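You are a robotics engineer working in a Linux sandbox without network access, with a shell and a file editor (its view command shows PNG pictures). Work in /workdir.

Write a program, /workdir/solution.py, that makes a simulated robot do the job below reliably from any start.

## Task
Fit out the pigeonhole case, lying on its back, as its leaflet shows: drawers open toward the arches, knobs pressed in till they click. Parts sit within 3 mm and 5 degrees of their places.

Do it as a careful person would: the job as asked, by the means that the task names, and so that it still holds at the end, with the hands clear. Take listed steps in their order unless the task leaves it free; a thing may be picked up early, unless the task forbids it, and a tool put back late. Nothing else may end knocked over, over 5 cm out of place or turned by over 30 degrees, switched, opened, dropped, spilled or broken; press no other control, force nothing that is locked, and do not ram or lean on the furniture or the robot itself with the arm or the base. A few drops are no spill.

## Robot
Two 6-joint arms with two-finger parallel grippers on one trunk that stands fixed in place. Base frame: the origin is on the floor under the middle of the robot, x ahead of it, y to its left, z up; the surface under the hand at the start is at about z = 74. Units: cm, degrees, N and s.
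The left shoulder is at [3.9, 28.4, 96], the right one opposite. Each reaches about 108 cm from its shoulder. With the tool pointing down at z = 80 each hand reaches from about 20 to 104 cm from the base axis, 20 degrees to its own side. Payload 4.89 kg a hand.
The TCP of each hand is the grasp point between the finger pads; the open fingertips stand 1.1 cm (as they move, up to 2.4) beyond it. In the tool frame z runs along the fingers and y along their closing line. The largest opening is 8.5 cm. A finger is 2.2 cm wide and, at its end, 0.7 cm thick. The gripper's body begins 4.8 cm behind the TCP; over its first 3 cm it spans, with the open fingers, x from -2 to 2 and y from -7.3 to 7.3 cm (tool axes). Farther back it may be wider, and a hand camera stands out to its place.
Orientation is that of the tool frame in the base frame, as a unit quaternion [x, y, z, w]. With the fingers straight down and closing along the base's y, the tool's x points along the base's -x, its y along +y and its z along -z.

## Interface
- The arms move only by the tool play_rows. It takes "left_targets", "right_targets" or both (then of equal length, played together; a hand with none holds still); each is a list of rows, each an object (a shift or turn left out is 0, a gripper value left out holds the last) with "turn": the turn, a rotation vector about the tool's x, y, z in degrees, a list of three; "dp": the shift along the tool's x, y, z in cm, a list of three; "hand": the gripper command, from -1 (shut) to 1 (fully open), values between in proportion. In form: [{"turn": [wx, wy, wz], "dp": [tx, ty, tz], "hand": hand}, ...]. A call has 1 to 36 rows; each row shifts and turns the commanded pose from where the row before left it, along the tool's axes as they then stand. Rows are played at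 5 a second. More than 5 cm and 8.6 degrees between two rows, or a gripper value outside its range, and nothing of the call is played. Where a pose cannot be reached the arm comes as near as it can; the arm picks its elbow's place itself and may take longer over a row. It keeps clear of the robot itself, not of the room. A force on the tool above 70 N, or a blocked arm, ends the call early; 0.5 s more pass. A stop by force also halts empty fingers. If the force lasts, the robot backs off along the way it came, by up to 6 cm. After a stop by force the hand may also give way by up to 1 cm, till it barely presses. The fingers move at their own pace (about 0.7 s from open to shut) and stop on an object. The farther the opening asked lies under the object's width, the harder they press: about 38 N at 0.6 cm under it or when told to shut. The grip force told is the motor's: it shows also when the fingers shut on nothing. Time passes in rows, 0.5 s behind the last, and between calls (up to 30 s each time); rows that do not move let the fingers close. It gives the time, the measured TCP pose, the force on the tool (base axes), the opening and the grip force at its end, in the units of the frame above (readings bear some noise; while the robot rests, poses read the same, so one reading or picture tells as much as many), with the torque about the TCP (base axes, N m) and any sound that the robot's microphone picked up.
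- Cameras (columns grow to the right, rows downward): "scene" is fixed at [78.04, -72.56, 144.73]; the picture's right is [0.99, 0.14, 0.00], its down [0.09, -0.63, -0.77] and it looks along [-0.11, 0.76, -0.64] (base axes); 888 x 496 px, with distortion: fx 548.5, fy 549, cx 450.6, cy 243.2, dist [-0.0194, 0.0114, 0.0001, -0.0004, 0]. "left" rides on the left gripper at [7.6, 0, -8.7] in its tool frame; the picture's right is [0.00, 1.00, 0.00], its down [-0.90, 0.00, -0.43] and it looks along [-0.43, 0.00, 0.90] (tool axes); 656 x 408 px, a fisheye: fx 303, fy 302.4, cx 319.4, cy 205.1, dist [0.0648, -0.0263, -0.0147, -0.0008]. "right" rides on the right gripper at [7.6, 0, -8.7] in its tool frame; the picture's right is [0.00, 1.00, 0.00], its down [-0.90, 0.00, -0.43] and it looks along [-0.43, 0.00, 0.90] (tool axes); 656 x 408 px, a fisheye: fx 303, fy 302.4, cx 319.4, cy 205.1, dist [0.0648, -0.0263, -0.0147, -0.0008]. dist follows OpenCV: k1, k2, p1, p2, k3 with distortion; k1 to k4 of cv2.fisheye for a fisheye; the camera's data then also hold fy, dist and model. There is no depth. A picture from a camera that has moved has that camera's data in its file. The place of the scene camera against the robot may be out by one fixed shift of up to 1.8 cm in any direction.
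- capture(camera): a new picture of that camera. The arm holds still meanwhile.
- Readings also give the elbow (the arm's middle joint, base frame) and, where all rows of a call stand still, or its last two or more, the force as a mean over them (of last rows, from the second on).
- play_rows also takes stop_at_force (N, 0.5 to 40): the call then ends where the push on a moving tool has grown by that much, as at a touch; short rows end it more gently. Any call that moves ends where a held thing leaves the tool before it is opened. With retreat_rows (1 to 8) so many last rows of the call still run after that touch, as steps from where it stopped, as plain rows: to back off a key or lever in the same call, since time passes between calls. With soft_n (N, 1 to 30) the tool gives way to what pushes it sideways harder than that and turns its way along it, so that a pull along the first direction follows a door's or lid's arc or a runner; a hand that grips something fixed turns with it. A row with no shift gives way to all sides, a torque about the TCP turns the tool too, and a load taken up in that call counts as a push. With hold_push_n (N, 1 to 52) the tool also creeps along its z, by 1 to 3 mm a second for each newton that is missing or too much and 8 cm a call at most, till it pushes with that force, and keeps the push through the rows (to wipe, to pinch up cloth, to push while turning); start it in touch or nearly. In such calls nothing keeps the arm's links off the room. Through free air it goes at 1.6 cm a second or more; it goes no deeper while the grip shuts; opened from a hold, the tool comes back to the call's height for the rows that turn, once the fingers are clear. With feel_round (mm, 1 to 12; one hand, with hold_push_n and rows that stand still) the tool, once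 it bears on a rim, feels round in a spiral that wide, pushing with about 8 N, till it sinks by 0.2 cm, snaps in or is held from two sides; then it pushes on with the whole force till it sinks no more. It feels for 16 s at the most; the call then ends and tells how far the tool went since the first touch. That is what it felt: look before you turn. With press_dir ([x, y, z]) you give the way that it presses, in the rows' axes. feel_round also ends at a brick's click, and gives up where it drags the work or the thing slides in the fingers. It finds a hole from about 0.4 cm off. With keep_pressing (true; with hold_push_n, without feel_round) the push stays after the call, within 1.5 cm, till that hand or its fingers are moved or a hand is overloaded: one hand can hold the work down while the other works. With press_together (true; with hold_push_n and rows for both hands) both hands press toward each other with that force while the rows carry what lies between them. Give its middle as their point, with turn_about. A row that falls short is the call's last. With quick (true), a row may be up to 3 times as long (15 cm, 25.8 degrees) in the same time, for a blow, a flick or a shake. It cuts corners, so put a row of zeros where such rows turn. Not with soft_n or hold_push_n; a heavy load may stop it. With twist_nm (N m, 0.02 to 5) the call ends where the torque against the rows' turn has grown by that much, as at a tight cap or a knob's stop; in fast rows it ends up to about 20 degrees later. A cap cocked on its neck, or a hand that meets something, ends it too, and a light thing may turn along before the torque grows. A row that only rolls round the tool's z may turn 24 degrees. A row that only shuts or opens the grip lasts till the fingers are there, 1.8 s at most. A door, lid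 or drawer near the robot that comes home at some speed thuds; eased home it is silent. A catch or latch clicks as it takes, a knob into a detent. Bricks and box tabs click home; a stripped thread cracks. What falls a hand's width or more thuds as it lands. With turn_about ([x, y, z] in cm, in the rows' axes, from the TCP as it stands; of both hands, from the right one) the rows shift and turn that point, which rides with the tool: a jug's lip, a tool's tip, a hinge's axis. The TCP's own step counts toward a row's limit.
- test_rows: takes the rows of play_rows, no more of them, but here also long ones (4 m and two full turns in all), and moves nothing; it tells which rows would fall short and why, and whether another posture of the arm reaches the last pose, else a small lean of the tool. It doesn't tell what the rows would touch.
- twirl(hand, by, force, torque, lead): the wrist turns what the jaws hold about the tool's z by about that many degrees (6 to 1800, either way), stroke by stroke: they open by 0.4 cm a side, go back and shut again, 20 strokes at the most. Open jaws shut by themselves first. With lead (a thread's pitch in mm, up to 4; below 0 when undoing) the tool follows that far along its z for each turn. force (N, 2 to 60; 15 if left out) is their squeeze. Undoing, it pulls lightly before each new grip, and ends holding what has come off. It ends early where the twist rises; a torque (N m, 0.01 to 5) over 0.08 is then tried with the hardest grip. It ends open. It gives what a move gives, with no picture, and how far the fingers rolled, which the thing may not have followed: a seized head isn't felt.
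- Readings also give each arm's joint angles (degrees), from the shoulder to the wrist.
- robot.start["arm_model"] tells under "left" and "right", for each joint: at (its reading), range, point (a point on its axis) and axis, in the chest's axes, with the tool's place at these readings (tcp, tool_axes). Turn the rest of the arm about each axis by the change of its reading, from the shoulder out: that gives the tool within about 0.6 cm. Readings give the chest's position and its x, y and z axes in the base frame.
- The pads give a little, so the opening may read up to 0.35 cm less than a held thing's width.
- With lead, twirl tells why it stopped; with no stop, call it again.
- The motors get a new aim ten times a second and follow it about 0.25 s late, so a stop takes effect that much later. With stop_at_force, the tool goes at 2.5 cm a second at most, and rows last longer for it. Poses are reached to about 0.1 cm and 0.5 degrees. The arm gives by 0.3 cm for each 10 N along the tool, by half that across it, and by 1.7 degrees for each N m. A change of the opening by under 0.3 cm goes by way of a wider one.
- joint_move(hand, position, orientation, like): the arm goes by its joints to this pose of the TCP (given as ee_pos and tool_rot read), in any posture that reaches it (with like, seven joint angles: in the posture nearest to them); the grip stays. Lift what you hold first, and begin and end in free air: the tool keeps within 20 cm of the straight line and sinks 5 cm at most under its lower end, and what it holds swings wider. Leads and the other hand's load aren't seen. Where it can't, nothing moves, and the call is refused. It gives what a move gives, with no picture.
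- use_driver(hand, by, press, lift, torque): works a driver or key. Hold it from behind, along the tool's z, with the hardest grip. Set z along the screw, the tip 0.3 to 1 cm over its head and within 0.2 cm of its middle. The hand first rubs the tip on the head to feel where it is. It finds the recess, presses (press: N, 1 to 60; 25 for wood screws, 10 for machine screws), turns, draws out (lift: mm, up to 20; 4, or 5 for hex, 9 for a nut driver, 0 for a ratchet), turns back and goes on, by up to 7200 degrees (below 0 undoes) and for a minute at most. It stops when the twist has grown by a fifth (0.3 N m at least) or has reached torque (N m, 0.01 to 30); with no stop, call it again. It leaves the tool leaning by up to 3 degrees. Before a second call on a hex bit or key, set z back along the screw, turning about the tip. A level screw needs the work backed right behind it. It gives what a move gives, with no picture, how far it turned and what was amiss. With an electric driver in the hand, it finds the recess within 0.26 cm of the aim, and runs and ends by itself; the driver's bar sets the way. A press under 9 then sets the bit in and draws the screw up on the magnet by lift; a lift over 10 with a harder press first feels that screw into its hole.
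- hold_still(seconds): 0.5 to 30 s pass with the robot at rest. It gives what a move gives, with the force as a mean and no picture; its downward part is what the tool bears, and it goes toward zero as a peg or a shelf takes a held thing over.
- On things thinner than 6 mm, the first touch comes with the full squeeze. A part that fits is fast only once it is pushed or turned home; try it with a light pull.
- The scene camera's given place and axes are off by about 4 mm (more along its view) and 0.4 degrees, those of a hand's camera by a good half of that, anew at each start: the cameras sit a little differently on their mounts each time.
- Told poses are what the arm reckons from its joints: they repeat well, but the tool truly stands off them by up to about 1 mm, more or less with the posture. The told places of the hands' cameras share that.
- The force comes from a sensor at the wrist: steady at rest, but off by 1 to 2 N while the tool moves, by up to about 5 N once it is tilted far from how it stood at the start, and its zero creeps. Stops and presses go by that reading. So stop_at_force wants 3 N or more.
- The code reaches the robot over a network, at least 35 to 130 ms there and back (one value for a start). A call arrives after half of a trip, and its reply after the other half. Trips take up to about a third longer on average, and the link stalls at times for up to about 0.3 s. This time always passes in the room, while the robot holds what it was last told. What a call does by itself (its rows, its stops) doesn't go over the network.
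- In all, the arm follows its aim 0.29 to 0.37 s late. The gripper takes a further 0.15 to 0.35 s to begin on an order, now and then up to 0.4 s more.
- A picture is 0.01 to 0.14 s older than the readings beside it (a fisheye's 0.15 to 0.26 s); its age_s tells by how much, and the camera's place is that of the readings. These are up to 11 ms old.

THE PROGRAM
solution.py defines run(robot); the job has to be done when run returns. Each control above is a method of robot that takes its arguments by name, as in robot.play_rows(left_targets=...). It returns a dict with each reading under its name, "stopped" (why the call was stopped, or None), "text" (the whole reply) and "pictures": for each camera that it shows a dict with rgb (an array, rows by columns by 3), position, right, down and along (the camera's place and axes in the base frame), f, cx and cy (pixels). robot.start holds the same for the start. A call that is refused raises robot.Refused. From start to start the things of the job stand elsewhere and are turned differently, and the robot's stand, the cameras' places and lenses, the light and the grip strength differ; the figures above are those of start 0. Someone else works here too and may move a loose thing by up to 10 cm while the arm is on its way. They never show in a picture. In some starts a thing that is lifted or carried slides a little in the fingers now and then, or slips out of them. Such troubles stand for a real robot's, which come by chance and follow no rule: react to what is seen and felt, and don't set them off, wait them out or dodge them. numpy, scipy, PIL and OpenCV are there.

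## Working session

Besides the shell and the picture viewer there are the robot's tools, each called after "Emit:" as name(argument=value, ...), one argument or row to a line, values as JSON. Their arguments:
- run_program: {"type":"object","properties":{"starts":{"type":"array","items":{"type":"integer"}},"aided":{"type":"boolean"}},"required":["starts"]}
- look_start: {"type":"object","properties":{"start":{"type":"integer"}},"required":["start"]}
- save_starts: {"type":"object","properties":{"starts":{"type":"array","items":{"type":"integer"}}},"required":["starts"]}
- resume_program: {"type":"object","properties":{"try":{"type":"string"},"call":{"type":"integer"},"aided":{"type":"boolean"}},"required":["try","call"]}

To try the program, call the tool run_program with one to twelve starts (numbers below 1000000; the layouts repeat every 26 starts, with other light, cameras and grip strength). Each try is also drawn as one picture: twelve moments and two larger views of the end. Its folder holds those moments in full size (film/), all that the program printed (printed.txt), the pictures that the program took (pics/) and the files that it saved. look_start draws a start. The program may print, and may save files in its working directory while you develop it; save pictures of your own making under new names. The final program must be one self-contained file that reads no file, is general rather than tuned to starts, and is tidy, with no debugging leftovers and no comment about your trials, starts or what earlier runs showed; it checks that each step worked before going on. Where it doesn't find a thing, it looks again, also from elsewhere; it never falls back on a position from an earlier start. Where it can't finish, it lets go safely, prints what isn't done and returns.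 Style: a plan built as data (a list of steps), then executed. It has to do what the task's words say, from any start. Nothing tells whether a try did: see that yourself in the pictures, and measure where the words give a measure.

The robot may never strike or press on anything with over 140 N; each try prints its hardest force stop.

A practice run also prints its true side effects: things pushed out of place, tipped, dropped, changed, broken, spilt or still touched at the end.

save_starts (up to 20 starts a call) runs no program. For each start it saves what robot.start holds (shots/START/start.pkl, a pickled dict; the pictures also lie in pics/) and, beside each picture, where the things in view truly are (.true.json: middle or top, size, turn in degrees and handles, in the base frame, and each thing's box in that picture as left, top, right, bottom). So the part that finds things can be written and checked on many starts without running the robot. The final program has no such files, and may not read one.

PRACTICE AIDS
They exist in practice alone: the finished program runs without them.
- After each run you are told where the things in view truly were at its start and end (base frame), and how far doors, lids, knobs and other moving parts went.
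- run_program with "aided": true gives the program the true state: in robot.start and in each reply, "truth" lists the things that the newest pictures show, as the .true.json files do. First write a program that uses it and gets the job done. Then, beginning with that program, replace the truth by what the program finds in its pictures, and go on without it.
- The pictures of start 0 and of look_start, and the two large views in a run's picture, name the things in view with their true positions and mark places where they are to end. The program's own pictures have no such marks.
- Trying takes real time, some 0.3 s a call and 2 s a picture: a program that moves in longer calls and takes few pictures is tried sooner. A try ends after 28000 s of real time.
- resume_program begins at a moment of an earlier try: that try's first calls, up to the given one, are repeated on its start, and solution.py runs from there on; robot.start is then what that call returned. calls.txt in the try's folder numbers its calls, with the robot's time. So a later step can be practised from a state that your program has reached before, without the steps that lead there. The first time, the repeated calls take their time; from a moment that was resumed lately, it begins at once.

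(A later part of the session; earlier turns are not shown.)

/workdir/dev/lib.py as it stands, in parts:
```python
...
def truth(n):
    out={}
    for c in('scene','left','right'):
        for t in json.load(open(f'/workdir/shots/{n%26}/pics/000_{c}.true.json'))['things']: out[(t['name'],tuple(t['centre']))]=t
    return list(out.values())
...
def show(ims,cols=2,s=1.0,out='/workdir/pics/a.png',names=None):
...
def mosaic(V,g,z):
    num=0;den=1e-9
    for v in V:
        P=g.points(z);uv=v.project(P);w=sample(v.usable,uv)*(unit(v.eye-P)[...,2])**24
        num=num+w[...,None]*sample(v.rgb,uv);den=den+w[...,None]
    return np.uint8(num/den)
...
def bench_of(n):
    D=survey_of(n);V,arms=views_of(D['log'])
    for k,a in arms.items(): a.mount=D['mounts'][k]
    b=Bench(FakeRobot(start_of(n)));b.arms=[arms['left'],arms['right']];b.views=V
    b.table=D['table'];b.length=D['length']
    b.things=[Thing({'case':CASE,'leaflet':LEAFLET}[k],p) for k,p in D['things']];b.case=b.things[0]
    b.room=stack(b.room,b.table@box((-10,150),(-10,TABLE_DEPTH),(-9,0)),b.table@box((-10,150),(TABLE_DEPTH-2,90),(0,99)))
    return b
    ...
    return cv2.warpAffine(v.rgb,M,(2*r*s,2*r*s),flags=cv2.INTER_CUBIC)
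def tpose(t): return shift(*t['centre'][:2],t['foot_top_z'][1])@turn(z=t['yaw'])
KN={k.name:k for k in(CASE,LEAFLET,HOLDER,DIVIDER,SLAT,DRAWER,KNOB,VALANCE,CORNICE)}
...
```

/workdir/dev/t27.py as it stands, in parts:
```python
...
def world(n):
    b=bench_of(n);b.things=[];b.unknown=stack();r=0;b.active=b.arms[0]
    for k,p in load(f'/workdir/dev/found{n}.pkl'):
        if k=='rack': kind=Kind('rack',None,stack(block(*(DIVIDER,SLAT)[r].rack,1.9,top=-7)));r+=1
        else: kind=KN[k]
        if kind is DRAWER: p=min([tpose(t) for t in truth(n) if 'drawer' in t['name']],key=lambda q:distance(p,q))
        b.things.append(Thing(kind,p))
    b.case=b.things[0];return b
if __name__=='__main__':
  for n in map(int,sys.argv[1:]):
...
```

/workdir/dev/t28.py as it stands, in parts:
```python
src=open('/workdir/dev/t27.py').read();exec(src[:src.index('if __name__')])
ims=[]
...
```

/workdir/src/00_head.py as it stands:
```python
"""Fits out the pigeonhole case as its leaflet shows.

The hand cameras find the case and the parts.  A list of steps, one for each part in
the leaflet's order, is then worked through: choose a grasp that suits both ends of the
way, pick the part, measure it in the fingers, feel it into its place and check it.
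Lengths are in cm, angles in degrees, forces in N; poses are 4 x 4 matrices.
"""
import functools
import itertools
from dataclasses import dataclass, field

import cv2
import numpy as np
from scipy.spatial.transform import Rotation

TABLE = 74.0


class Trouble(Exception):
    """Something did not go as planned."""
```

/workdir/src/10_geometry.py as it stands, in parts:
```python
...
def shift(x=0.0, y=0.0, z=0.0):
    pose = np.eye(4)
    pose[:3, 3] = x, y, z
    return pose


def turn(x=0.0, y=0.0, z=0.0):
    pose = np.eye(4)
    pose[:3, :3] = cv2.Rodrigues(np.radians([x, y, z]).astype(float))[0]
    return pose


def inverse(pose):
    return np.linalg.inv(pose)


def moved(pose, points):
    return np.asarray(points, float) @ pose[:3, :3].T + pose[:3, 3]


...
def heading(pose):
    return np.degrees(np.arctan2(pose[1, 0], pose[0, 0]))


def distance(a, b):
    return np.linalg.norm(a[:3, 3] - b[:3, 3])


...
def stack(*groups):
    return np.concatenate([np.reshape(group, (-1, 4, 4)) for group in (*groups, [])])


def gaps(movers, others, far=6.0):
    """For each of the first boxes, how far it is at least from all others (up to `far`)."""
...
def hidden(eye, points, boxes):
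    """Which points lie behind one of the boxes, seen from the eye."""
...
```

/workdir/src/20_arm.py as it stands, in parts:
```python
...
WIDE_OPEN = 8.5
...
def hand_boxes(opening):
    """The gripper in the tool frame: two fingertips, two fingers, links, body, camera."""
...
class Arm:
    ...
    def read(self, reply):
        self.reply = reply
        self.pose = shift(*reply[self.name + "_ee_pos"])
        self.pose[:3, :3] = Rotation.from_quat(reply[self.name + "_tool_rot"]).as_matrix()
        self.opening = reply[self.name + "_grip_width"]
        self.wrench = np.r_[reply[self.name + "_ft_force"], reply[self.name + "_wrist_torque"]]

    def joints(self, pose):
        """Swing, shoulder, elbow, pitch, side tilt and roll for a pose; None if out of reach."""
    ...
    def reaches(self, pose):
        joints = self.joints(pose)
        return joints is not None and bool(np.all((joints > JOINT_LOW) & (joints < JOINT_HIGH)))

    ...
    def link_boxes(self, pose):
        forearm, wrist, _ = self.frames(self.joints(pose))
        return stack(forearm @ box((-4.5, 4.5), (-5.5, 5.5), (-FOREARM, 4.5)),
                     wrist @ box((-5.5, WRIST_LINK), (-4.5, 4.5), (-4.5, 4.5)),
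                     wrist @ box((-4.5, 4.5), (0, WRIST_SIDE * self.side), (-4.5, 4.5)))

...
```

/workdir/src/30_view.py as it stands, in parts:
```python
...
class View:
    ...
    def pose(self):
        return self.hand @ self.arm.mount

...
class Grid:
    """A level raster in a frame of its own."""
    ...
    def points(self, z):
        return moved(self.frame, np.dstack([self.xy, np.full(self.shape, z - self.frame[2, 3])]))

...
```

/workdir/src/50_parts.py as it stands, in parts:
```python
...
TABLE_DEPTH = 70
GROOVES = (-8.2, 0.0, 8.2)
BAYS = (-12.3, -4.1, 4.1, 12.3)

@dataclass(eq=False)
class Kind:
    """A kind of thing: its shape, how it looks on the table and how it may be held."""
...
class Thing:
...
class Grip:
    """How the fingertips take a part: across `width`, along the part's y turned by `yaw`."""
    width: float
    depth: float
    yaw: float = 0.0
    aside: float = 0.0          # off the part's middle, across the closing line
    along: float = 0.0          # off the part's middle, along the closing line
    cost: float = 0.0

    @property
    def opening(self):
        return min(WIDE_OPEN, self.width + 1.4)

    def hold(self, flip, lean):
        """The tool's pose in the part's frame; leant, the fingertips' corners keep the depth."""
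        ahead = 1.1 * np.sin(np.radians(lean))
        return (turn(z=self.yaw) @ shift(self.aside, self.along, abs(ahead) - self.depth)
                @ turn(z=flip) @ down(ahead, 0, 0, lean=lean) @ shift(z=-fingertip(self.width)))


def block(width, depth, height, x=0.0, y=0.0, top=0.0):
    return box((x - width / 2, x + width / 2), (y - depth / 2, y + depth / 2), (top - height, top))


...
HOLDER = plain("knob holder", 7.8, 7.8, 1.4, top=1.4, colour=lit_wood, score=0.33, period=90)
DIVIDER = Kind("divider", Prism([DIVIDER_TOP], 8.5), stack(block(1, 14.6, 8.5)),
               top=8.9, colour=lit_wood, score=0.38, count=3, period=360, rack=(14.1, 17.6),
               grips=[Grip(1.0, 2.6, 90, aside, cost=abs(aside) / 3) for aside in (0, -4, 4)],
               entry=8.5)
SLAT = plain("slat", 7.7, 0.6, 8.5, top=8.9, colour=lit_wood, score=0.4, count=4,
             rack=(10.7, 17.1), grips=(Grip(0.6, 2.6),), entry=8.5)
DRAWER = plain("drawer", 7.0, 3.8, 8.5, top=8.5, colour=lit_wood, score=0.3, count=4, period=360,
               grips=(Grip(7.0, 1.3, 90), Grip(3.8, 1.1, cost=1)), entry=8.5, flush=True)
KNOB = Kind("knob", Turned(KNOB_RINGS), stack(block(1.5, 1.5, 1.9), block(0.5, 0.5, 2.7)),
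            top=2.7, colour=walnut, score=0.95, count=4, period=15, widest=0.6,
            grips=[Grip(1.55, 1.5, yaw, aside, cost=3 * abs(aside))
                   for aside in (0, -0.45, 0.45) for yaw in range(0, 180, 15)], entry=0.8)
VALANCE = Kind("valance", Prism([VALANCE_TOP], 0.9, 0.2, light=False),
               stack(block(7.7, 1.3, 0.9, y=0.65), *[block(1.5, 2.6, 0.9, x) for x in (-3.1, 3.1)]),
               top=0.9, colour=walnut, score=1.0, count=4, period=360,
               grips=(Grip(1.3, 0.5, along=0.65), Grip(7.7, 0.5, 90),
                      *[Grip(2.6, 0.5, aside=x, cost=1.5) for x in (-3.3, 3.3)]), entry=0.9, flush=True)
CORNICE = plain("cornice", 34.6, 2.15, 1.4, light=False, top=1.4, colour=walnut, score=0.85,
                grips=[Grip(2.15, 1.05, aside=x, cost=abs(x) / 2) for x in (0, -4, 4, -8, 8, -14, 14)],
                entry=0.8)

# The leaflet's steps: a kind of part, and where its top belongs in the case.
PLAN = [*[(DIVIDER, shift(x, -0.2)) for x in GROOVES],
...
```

View /workdir/pics/a.png

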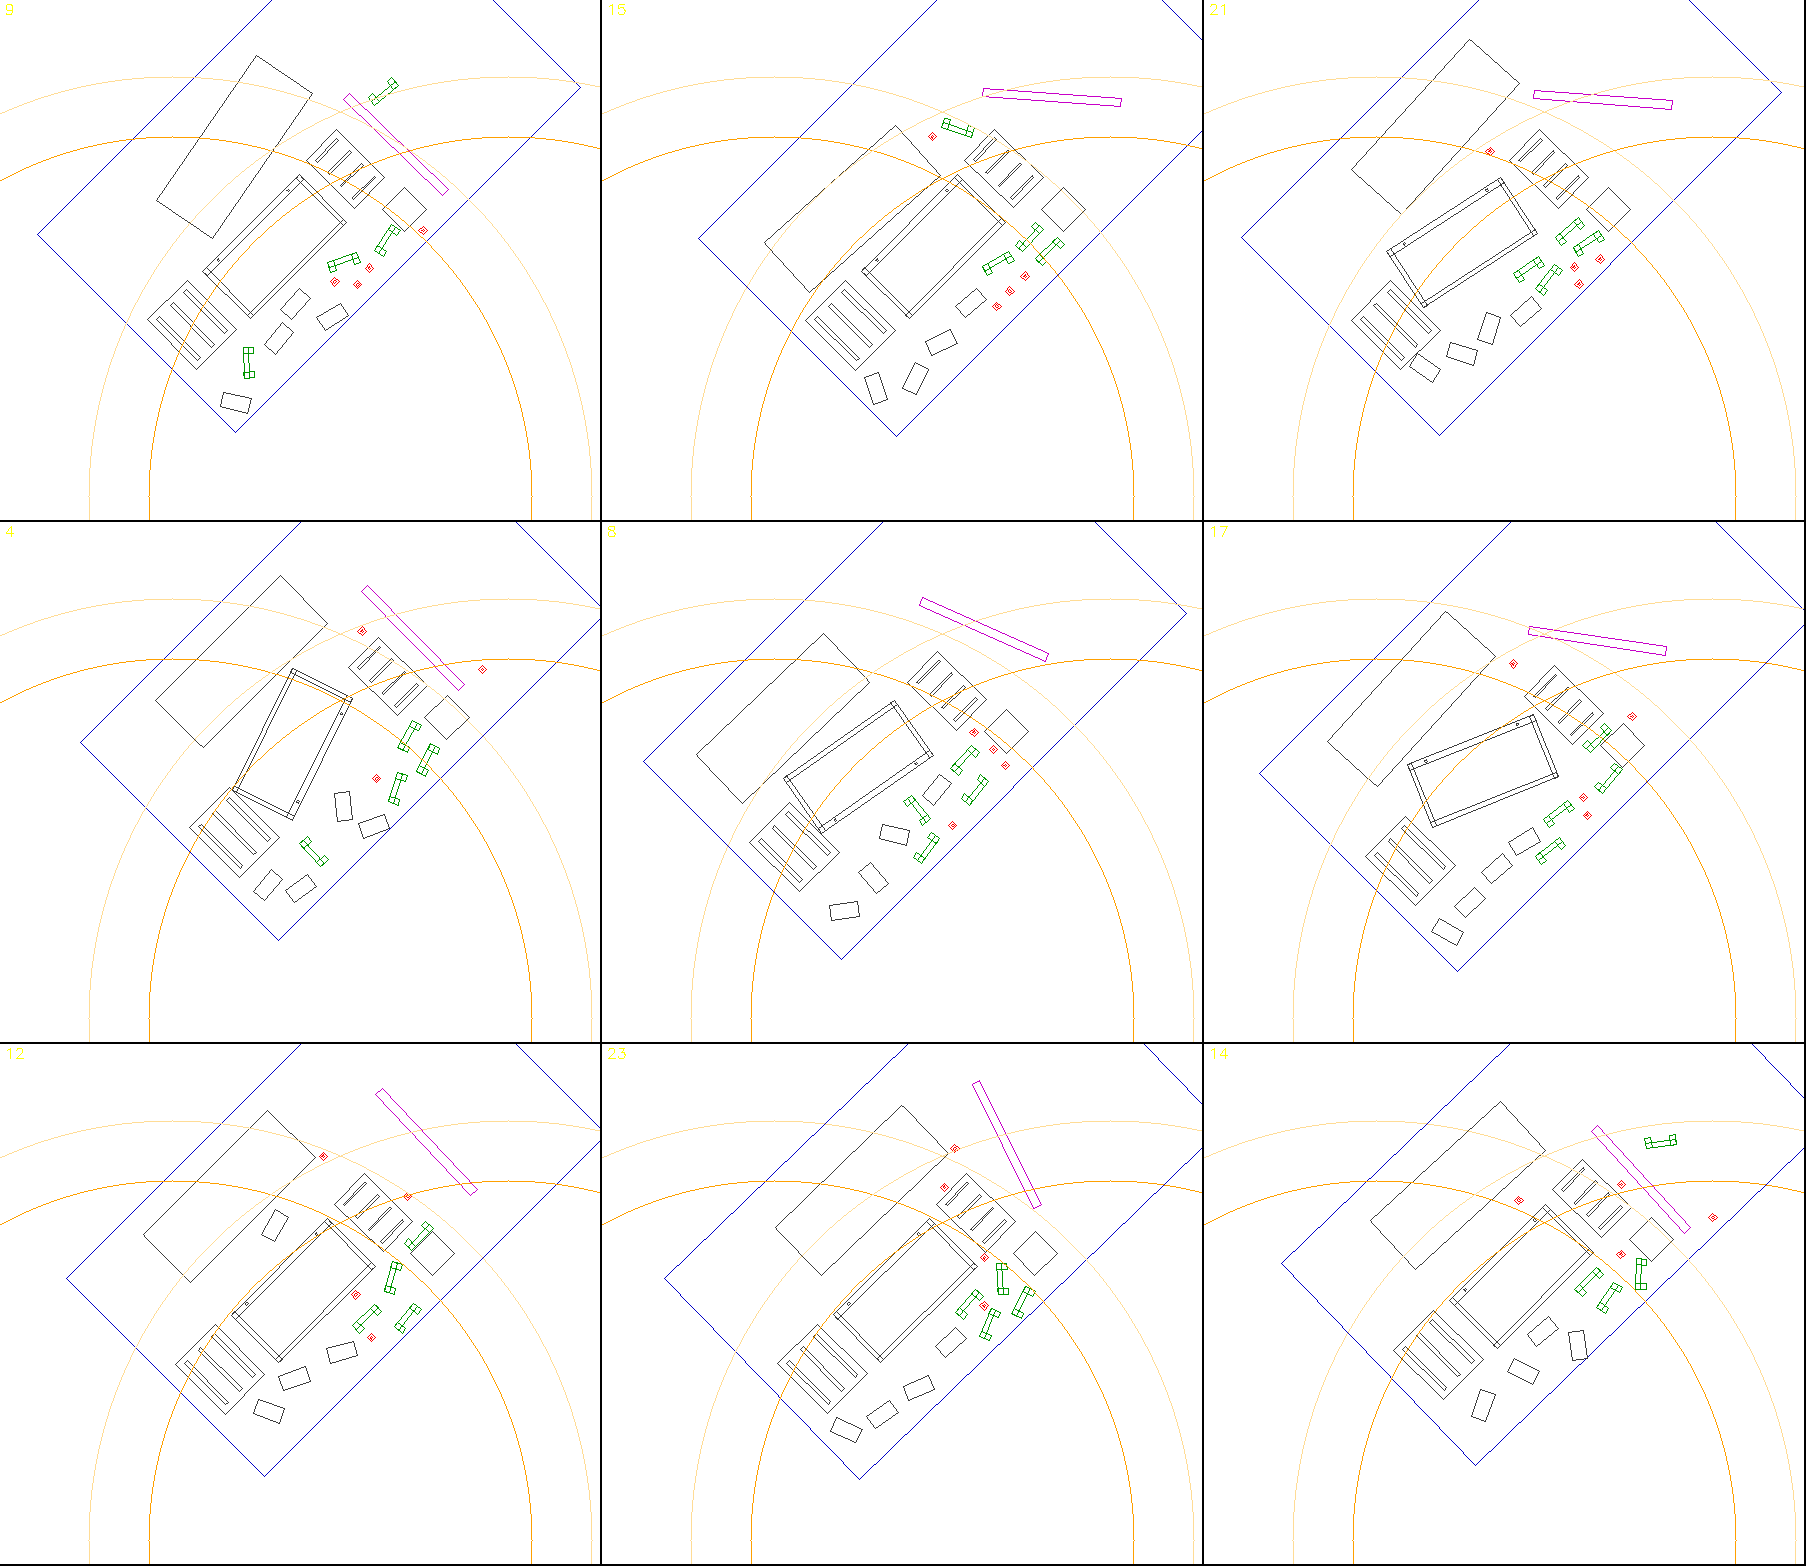

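```bash
cd /workdir && export OMP_NUM_THREADS=1 && cat > dev/t29.py <<'E'
src=open('/workdir/dev/t27.py').read();exec(src[:src.index('if __name__')])
ims=[];names=[]
for n in range(25):
    print(n,[(t['name'][:6],t['foot_top_z'],t['tilt']) for t in truth(n) if t['tilt']>0.5 or (t['foot_top_z'][0]>74.05 and t['name'][:4] in('arch','stam','corn'))],end=' ')
for n in (12,17,4,22,23,19):
    b=world(n);h=[t for t in b.things if t.kind is HOLDER][0]
    g=Grid(shift(*h.pose[:2,3],TABLE)@turn(z=-45),(-20,12),(-10,32),.08)
    ims.append(mosaic(b.views[2:],g,TABLE+1.4)[::-1]);names.append(n)
show(ims,3,names=names)
E
python dev/t29.py
```

```text
0 [] 1 [] 2 [] 3 [] 4 [] 5 [] 6 [] 7 [] 8 [] 9 [] 10 [] 11 [] 12 [] 13 [] 14 [] 15 [] 16 [] 17 [] 18 [] 19 [] 20 [] 21 [] 22 [] 23 [] 24 [] 
```

View /workdir/pics/a.png

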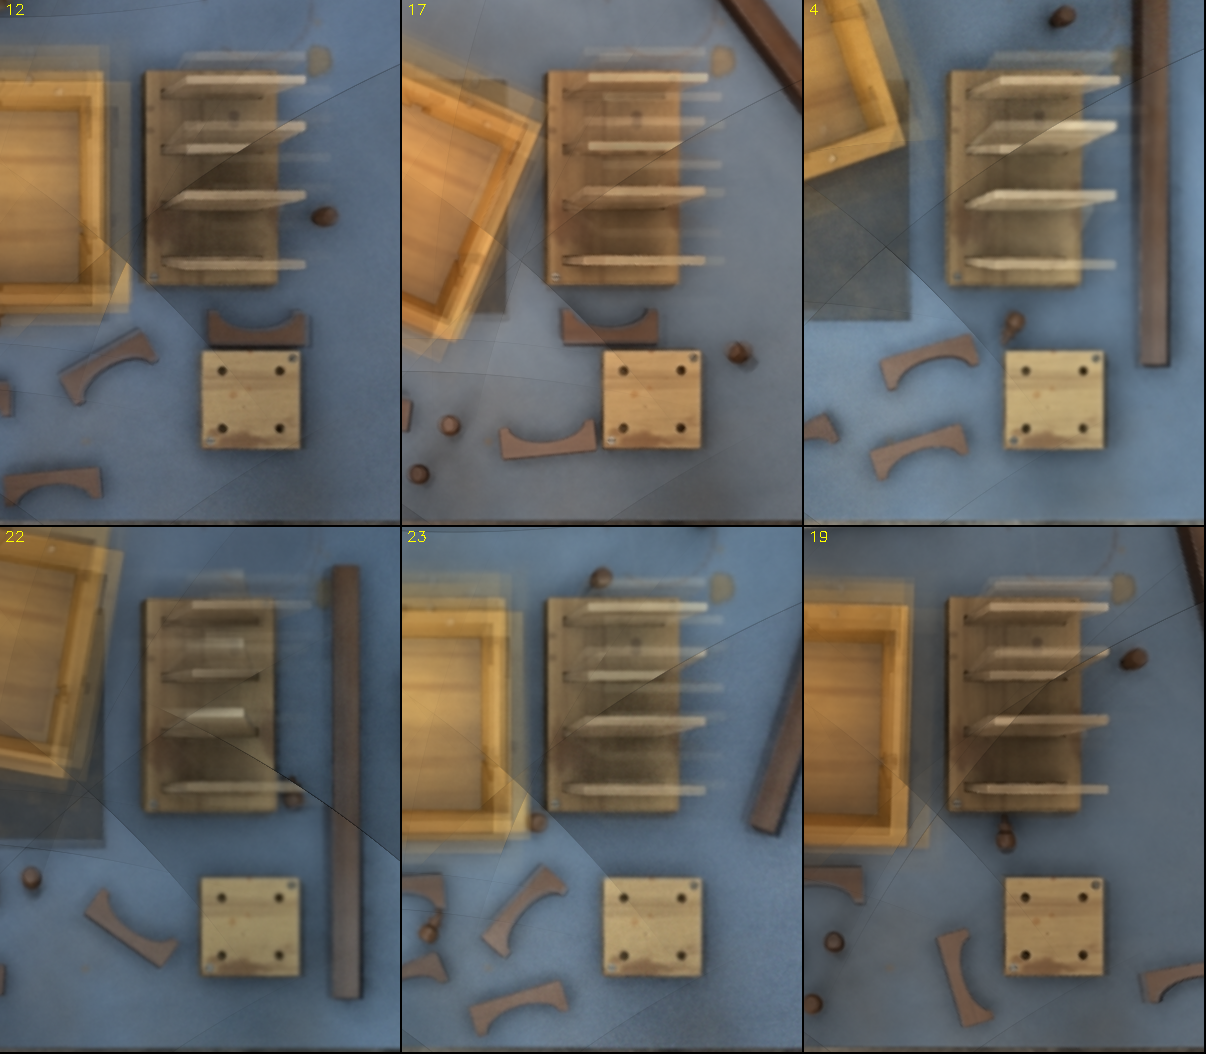

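```bash
cd /workdir && export OMP_NUM_THREADS=1 && python - <<'E'
s=open('src/50_parts.py').read()
s=s.replace('''    cost: float = 0.0

    @property
    def opening(self):
        return min(WIDE_OPEN, self.width + 1.4)
''','''    cost: float = 0.0
    slew: float = 0.0           # the fingers come askew by this much and turn the part as they shut

    @property
    def opening(self):
        return min(WIDE_OPEN, self.width + 1.4 + abs(self.slew) / 15)

    @property
    def swing(self):
        """How the part moves as the fingers shut."""
        pivot = turn(z=self.yaw) @ shift(self.aside, self.along)
        return pivot @ turn(z=self.slew) @ inverse(pivot)
''')
s=s.replace('''grips=[Grip(2.15, 1.05, aside=x, cost=abs(x) / 2) for x in (0, -4, 4, -8, 8, -14, 14)],
''','''grips=[Grip(2.15, 1.05, aside=x, cost=abs(x) / 2 + abs(slew) / 6, slew=slew)
                       for x in (0, -4, 4, -8, 8, -13, 13) for slew in (0, -20, 20, -35, 35)],
''')
s=s.replace('''                      *[Grip(2.6, 0.5, aside=x, cost=1.5) for x in (-3.3, 3.3)]), entry=0.9, flush=True)''',
'''                      *[Grip(2.6, 0.5, aside=x, cost=1.5) for x in (-3.3, 3.3)],
                      *[Grip(1.3, 0.5, along=0.65, cost=6, slew=slew) for slew in (-30, 30)]),
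               entry=0.9, flush=True)''')
a=s.index("# The leaflet's steps")
s=s[:a]+'''# The leaflet's steps: a kind of part, and where the tops of these parts belong in the case.
PLAN = [(DIVIDER, [shift(x, -0.24) for x in GROOVES]),
        (SLAT, [shift(x, -2.85) for x in BAYS]),
        (DRAWER, [shift(x, -5.2) for x in BAYS]),
        (KNOB, [shift(x, -5.2, 1.95) for x in BAYS]),
        (VALANCE, [shift(x, 5.46) for x in BAYS]),
        (CORNICE, [shift(0, 7.6, 1.4)])]


'''
open('src/50_parts.py','w').write(s)
s=open('src/00_head.py').read()
s=s.replace("from scipy.spatial","from scipy.optimize import linear_sum_assignment\nfrom scipy.spatial").replace("dataclass, field","dataclass")
open('src/00_head.py','w').write(s)
E
cat > src/75_planner.py <<'E'
# --------------------------------------------------------- choosing how to hold a part

CARRY = TABLE + 13.0
LEANS = (0, 10, -10, 20, -20, 30, -30, 40, -40, 50, -50)


@dataclass
class Move:
    """A way to take a part to a goal: its place in the case or, with no place, the table."""
    cost: float
    arm: Arm
    part: Thing
    grip: Grip
    hold: np.ndarray
    goal: np.ndarray
    place: np.ndarray


def lifted(pose, opening, load=stack()):
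    """The pose straight above at which hand and load pass over all that is on the table."""
    boxes = pose @ stack(hand_boxes(round(opening, 1)), load)
    lowest = (boxes[:, 2, 3] - abs(boxes[:, 2, :3]).sum(1)).min()
    return shift(z=max(0.0, CARRY - lowest)) @ pose


def shortfall(room, wanted):
    return np.inf if room < 0.12 else 6 * max(0.0, 1 - room / wanted) ** 2


class Planner:
    """Weighs arms, grips and leans by how much room and reach they leave."""

    def __init__(self, bench):
        self.bench = bench
        self.shunned = []       # moves that have gone wrong

    def awkwardness(self, arm, pose, grip, load, others, tips_need):
        """How awkward it is for the hand to stand at this pose, and to rise from it."""
        if not (arm.reaches(pose) and arm.reaches(top := lifted(pose, grip.opening, load))):
            return np.inf
        hand = pose @ stack(hand_boxes(round(grip.width, 1))[:2], hand_boxes(round(grip.opening, 1)))
        around = stack(others, self.bench.room)
        return (shortfall(gaps(hand[:6], others).min(), tips_need)
                + shortfall(gaps(hand[6:], around).min(), 1.0)
                + shortfall(gaps(arm.link_boxes(pose), around).min() - 1.5, 2.0)
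                + max(0, 30 - arm.joints(top)[2]) / 15)

    def choose(self, part, place=None, spot=None, without=(), least=30.0):
        """The least awkward move of a part to a place or a spot; None if all cost too much."""
        bench, kind, best = self.bench, part.kind, None
        others = bench.boxes(part, *without)
        goals = [spot] if place is None else [bench.case.pose @ place @ turn(z=yaw) for yaw
                                              in range(0, 360, max(kind.period, 45))]
        options = [(grip.cost + abs(lean) / 10 + 0.3 * (arm is not bench.active), arm, grip, flip, lean)
                   for grip in kind.grips if place is None or not grip.slew
                   for arm in bench.arms for flip in (0, 180) for lean in LEANS]
        for cost, arm, grip, flip, lean in sorted(options, key=lambda option: option[0]):
            if cost >= least:
                break
            hold, held = grip.hold(flip, lean), part.pose @ grip.swing
            load = inverse(hold) @ kind.boxes
            cost += self.awkwardness(arm, held @ hold, grip, load, others, 0.7)
            if cost >= least or (grip.slew and gaps(held @ kind.boxes, others).min() < 0.5):
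                continue
            eye = (held @ hold @ arm.mount)[:3, 3]
            cost += 3 * hidden(eye, moved(part.pose, kind.shape.points[::5]), others).mean()
            cost += 2 * sum(move.arm is arm and np.allclose(move.hold, hold) for move in self.shunned)
            proud = shift(z=(grip.depth + 0.25) * (kind.flush and place is not None))
            for goal in goals:
                total = cost + self.awkwardness(arm, proud @ goal @ hold, grip, load, others, 0.2)
                if total < least:
                    least, best = total, Move(total, arm, part, grip, hold, goal, place)
        return best

    def free_spots(self, part):
        """Poses in which a part has room on the table, those between the arms first."""
        bench, kind = self.bench, part.kind
        others = stack(bench.boxes(part), bench.case.pose @ block(42, 26, 9))
        spots = [bench.table @ shift(x, y, kind.height) @ turn(z=yaw)
                 for x in np.arange(8, bench.length - 8, 4) for y in range(7, 50, 4)
                 for yaw in range(0, 360, 45)]
        for spot in sorted(spots, key=lambda spot: np.linalg.norm(spot[:2, 3] - (55, 0))):
            outline = moved(inverse(bench.table) @ spot, kind.shape.points)[:, :2]
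            if (np.all((outline > 3.5) & (outline < (bench.length - 4, TABLE_DEPTH - 8)))
                    and gaps(spot @ kind.boxes, others).min() > 2.5):
                yield spot

    def relay(self, part, place, least=40.0):
        """A move to a spot on the table from where the part gets to its place more easily."""
        best = None
        for spot in itertools.islice(self.free_spots(part), 0, 150, 5):
            second = self.choose(Thing(part.kind, spot), place, without=[part], least=min(least, 6))
            first = second and self.choose(part, spot=spot, least=least - second.cost)
            if first:
                least, best = first.cost + second.cost - 0.5, first
        return best

    def plan(self, parts, places):
        """Shares out the places among the parts, and returns the move to begin with."""
        costs = [[getattr(self.choose(part, place, without=parts, least=15), "cost", 30)
                  for place in places] for part in parts]
        pairs = [(parts[i], places[j]) for i, j in zip(*linear_sum_assignment(costs))]
        moves = [move for part, place in pairs if (move := self.choose(part, place))]
        if not moves:
            moves = [move for part, place in pairs if (move := self.relay(part, place))]
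        move = min(moves, key=lambda move: move.cost, default=None)
        if move is None:
            raise Trouble(f"no {parts[0].kind.name} can be taken to its place")
        if move.place is not None and move.cost > 5 and move.part.kind.height < 2:
            return self.relay(move.part, move.place, move.cost + 1) or move
        return move


E
cat > dev/t27.py <<'E'
exec(open('/workdir/dev/lib.py').read())
def world(n):
    b=bench_of(n);b.things=[];b.unknown=stack();r=0;b.active=b.arms[0]
    for k,p in load(f'/workdir/dev/found{n}.pkl'):
        if k=='rack': kind=Kind('rack',None,stack(block(*(DIVIDER,SLAT)[r].rack,1.9,top=-7)));r+=1
        else: kind=KN[k]
        if kind is DRAWER: p=min([tpose(t) for t in truth(n) if 'drawer' in t['name']],key=lambda q:distance(p,q))
        b.things.append(Thing(kind,p))
    b.case=b.things[0];return b
if __name__=='__main__':
  for n in map(int,sys.argv[1:]):
    b=world(n);P=Planner(b);o=f'{n}:';T=time.time()
    for kind,places in PLAN:
        o+=' '+kind.name[:3].upper();places=list(places)
        for leg in range(9):
            parts=[t for t in b.things if t.kind is kind and not t.fitted]
            if not parts: break
            try: m=P.plan(parts,places)
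            except Trouble: o+=' FAIL';break
            home=m.place is not None
            lean=round(np.degrees(np.arcsin(m.hold[2,0])))
            o+=' '+m.arm.name[0]+(f'{lean}' if lean else '')+(f'a{m.grip.aside}' if m.grip.aside else '')+(f's{m.grip.slew}' if m.grip.slew else '')+(f'w' if m.grip.width!=kind.grips[0].width else '')+(f'({m.cost:.0f})' if m.cost>2.5 else '')+('' if home else '>')
            b.things.remove(m.part);b.things.append(Thing(kind,m.goal,home));b.active=m.arm
            places=[p for p in places if p is not m.place]
    print(o,f'{time.time()-T:.0f}s',flush=True)
E
(python dev/t27.py $(seq 0 2 24) > /tmp/a.txt 2>&1 &  python dev/t27.py $(seq 1 2 23) > /tmp/b.txt 2>&1; wait); cat /tmp/a.txt /tmp/b.txt | sort -n
```

```text
0: DIV l l l SLA r r r l-10 DRA l l l l KNO l l r-10 r-30(3) VAL rw rw l-10w r20a3.3w(4) COR r 5s
1: DIV l l l SLA r r-10 r20(4) l40(4)> r DRA r r r l KNO l r r r-30(4) VAL rw rw r r-10w COR r-10 4s
2: DIV l l l SLA l l-10 l-10 l10 DRA l l l l KNO l l l(4) l-10a-0.45(4) VAL lw l l10 l-10w COR r-40(5)> l 22s
3: DIV l l l SLA r r r r-10 DRA r r r r KNO r r r r20 VAL r rw r rw COR r 2s
4: DIV l l l SLA r r-10 r-20(5) l40(4)> l DRA l l l l KNO l r r-40(4) VAL r rw r rw COR r-30(3) 6s
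5: DIV l l l SLA r r r r-10 DRA r r r r KNO r r r r-30(3) VAL l l10w l-10w l20(3) COR r 3s
6: DIV r r r SLA r r r r DRA r r r r KNO r r r r-10 VAL rw r rw r COR r 3s
7: DIV l r r SLA r r r r DRA r r r r KNO r ra0.45 r20a-0.45(4) ra0.45(6) VAL r lw l-10w r10a3.3w(3) COR r 22s
8: DIV l l la4 SLA l-10 l10 l10 l-20(3) DRA l l l l KNO l l l l VAL lw l l lw COR r50(6)> r 3s
9: DIV l l l SLA r r-10 l10 l-20(3) DRA l l lw l KNO l l l r VAL lw l lw FAIL COR r-10> l 5s
10: DIV l l r SLA r r r r DRA r r r r KNO r r r r10 VAL rw lw lw r10 COR r 2s
11: DIV l l l SLA r r r r-20(3) DRA r r r r KNO r r r r VAL lw l lw l-10 COR r-20(3)> l 3s
12: DIV l l l SLA r r r-20(4) l30(7) DRA l l l l KNO l r r-10a-0.45(3) l-30a-0.45(13) VAL lw lw rw r-10w COR r-40(4) 14s
13: DIV l r r SLA r r r r DRA r r r r KNO r l-10 l-10 r10a0.45(3) VAL r lw r rw COR r 12s
14: DIV l l l SLA r r10 r-20(4) l40(4)> l DRA l l l l KNO r r r-10 l10(3) VAL l r r-10w r-30w(3)> lw COR r10 6s
15: DIV l l l SLA r r r r-20(3) DRA r r r r KNO r r r r-40(5) VAL r rw r-10w r40(4) COR r-40s-35(10)> r 7s
16: DIV l l la-4 SLA l-10 l-10 l-10 l-20(3) DRA l l l l KNO l l l r-10 VAL r r lw l-10w COR r-20(3) 8s
17: DIV l l l SLA r r r-10 l-10 DRA l l l l KNO l l r l-20 VAL lw l l rw COR r-30s-20(7)> l 3s
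18: DIV l l l SLA r r r r DRA r r r l KNO l r-10 ra-0.45(3) r-30(3) VAL rw r rw r COR r 6s
19: DIV l l l SLA r r r r-10 DRA r r r r KNO r r r r-10 VAL r r rw r-10w COR r30(3) 2s
20: DIV l l l SLA l-10 l-10 l-10 l-20(3) DRA l l l l KNO l l l l VAL lw l rw rw COR r10 1s
21: DIV l l l SLA r r10 l10 l-20(3) DRA l l l l KNO l l l l10 VAL l lw l lw COR r-40s-35(11)> l 4s
22: DIV l l l SLA r r r r-20(3) DRA r r r r KNO r r r-10 VAL lw l l10 r-10a-3.3w(4) COR r> l 3s
23: DIV l l l SLA r r r-10 l30(7) DRA l l l l KNO l r20(3) r20(3) r50a-0.45(7) VAL r rw rw r-10w COR r-30(4) 12s
24: DIV l l l SLA r r r r-10 DRA r r r r KNO r r-20 r30(4) r-40(4) VAL rw r r rw COR r 5s
```

```bash
cd /workdir && export OMP_NUM_THREADS=1 && python - <<'E'
s=open('src/75_planner.py').read()
old=s[s.index("            proud = shift(z=(grip.depth"):s.index("        return best\n\n    def free_spots")]
new='''            for goal, (proud, extra) in itertools.product(goals, releases(grip)):
                total = cost + extra + self.awkwardness(arm, shift(z=1.1 * proud) @ goal @ hold,
                                                        grip, load, others, 0.2)
                if total < least:
                    least, best = total, Move(total, arm, part, grip, hold, goal, place, proud)
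'''
s=s.replace(old,new)
s=s.replace('''        options = [(grip.cost + abs(lean)''','''
        def releases(grip):
            """How far over its goal the part may be let go, and at what cost."""
            if place is not None and kind.flush:
                return [(grip.depth + 0.1, 0)]
            return [(0, 0), (grip.depth, 2)][:1 + (place is not None and kind.entry > 8)]

        options = [(grip.cost + abs(lean)''')
s=s.replace('''    place: np.ndarray
''','''    place: np.ndarray
    proud: float            # it is let go this far over its goal
''')
s=s.replace("shift(z=1.1 * proud) @ goal","shift(z=proud + 0.15 * bool(proud)) @ goal")
open('src/75_planner.py','w').write(s)
E
python dev/t27.py 1 4 14 12 23; cat > dev/t30.py <<'E'
src=open('/workdir/dev/t27.py').read();exec(src[:src.index('if __name__')])
b=world(9);b.things=[t for t in b.things if t.kind not in(SLAT,DIVIDER,DRAWER,KNOB)];P=Planner(b)
v=max([t for t in b.things if t.kind is VALANCE],key=lambda t:t.pose[0,3]);print(v.pose[:3,3],heading(v.pose))
arm=b.arms[1]
for g in VALANCE.grips:
  for flip in(0,180):
    for lean in(30,40,50,60,-30,-40,-50,-60):
        pose=v.pose@g.swing@g.hold(flip,lean);j=arm.joints(pose)
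        if j is None: continue
        load=inverse(g.hold(flip,lean))@VALANCE.boxes;o=b.boxes(v)
        hand=pose@stack(hand_boxes(round(g.width,1))[:2],hand_boxes(round(g.opening,1)))
        print(g.width,g.aside,g.slew,flip,lean,j.round(),arm.reaches(pose),arm.reaches(lifted(pose,g.opening,load)),gaps(hand[:6],o).min().round(1),gaps(hand[6:],stack(o,b.room)).min().round(1),gaps(arm.link_boxes(pose),stack(o,b.room)).min().round(1))
E
python dev/t30.py
```

```text
1: DIV l l l SLA r r-10 r20(4) l40(6) DRA l l l l KNO l r r r-30(4) VAL rw rw r r-10w COR r-10 4s
4: DIV l l l SLA r r-10 r-20(5) l40(6) DRA l l l l KNO l r r-40(4) VAL r rw r rw COR r-30(3) 4s
14: DIV l l l SLA r r10 r-20(4) l40(6) DRA l l l l KNO r r r-10 l10(3) VAL l r r-10w r-30w(3)> lw COR r10 7s
12: DIV l l l SLA r r r-20(4) l30(5) DRA l l l l KNO l r r-10a-0.45(3) l-30a-0.45(13) VAL lw lw rw r-10w COR r-40(4) 14s
23: DIV l l l SLA r r r-10 l30(5) DRA l l l l KNO l r20(3) r20(3) r50a-0.45(7) VAL r rw rw r-10w COR r-30(4) 14s
[107.23 -10.7   74.97] 129.64743351768468
7.7 0.0 0.0 0 -50 [  4.  94.   9. -44.  63. 155.] False True 0.7 1.0 2.4
7.7 0.0 0.0 0 -60 [  3.  97.  10. -54.  59. 160.] False True 0.7 0.3 -2.4
7.7 0.0 0.0 180 50 [  4.  94.   9. -44.  63. -25.] False True 0.7 -0.6 2.4
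7.7 0.0 0.0 180 60 [  3.  97.  10. -54.  59. -20.] False True 0.7 -2.8 -2.4
```

```bash
cd /workdir && export OMP_NUM_THREADS=1 && python - <<'E'
s=open('src/50_parts.py').read()
s=s.replace("*[Grip(1.3, 0.5, along=0.65, cost=6, slew=slew) for slew in (-30, 30)]),","*[Grip(7.7, 0.5, 90, aside=y, cost=3) for y in (-0.9, 0.9)]),")
open('src/50_parts.py','w').write(s)
E
python dev/t27.py 9; python - <<'E'
import pickle
s=pickle.load(open('/workdir/shots/0/start.pkl','rb'));print([k for k in s]);print(s.get('text','')[:200])
E
```

```text
9: DIV l l l SLA r r-10 l10 l-20(3) DRA l l lw l KNO l l l r VAL lw l lw r50a0.9w(11)> l COR r-10> l 5s
['stopped', 'text', 'time', 'left_ee_pos', 'left_tool_rot', 'left_ft_force', 'left_wrist_torque', 'left_grip_width', 'left_grasp_force', 'left_joint angles', 'left_elbow', 'right_ee_pos', 'right_tool_rot', 'right_ft_force', 'right_wrist_torque', 'right_grip_width', 'right_grasp_force', 'right_joint angles', 'right_elbow', 'chest position', 'chest axes', 'pictures', 'arm_model']
time: 0.0
left_ee_pos: [61.38, 19.82, 104.76]
left_tool_rot: [0.001, 1.0, 0.0, 0.001]
left_ft_force: [0.0, 0.0, 0.0]
left_wrist_torque: [0.0, 0.0, 0.0]
left_grip_width: 8.51
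left_grasp_force: 0.0
left
```

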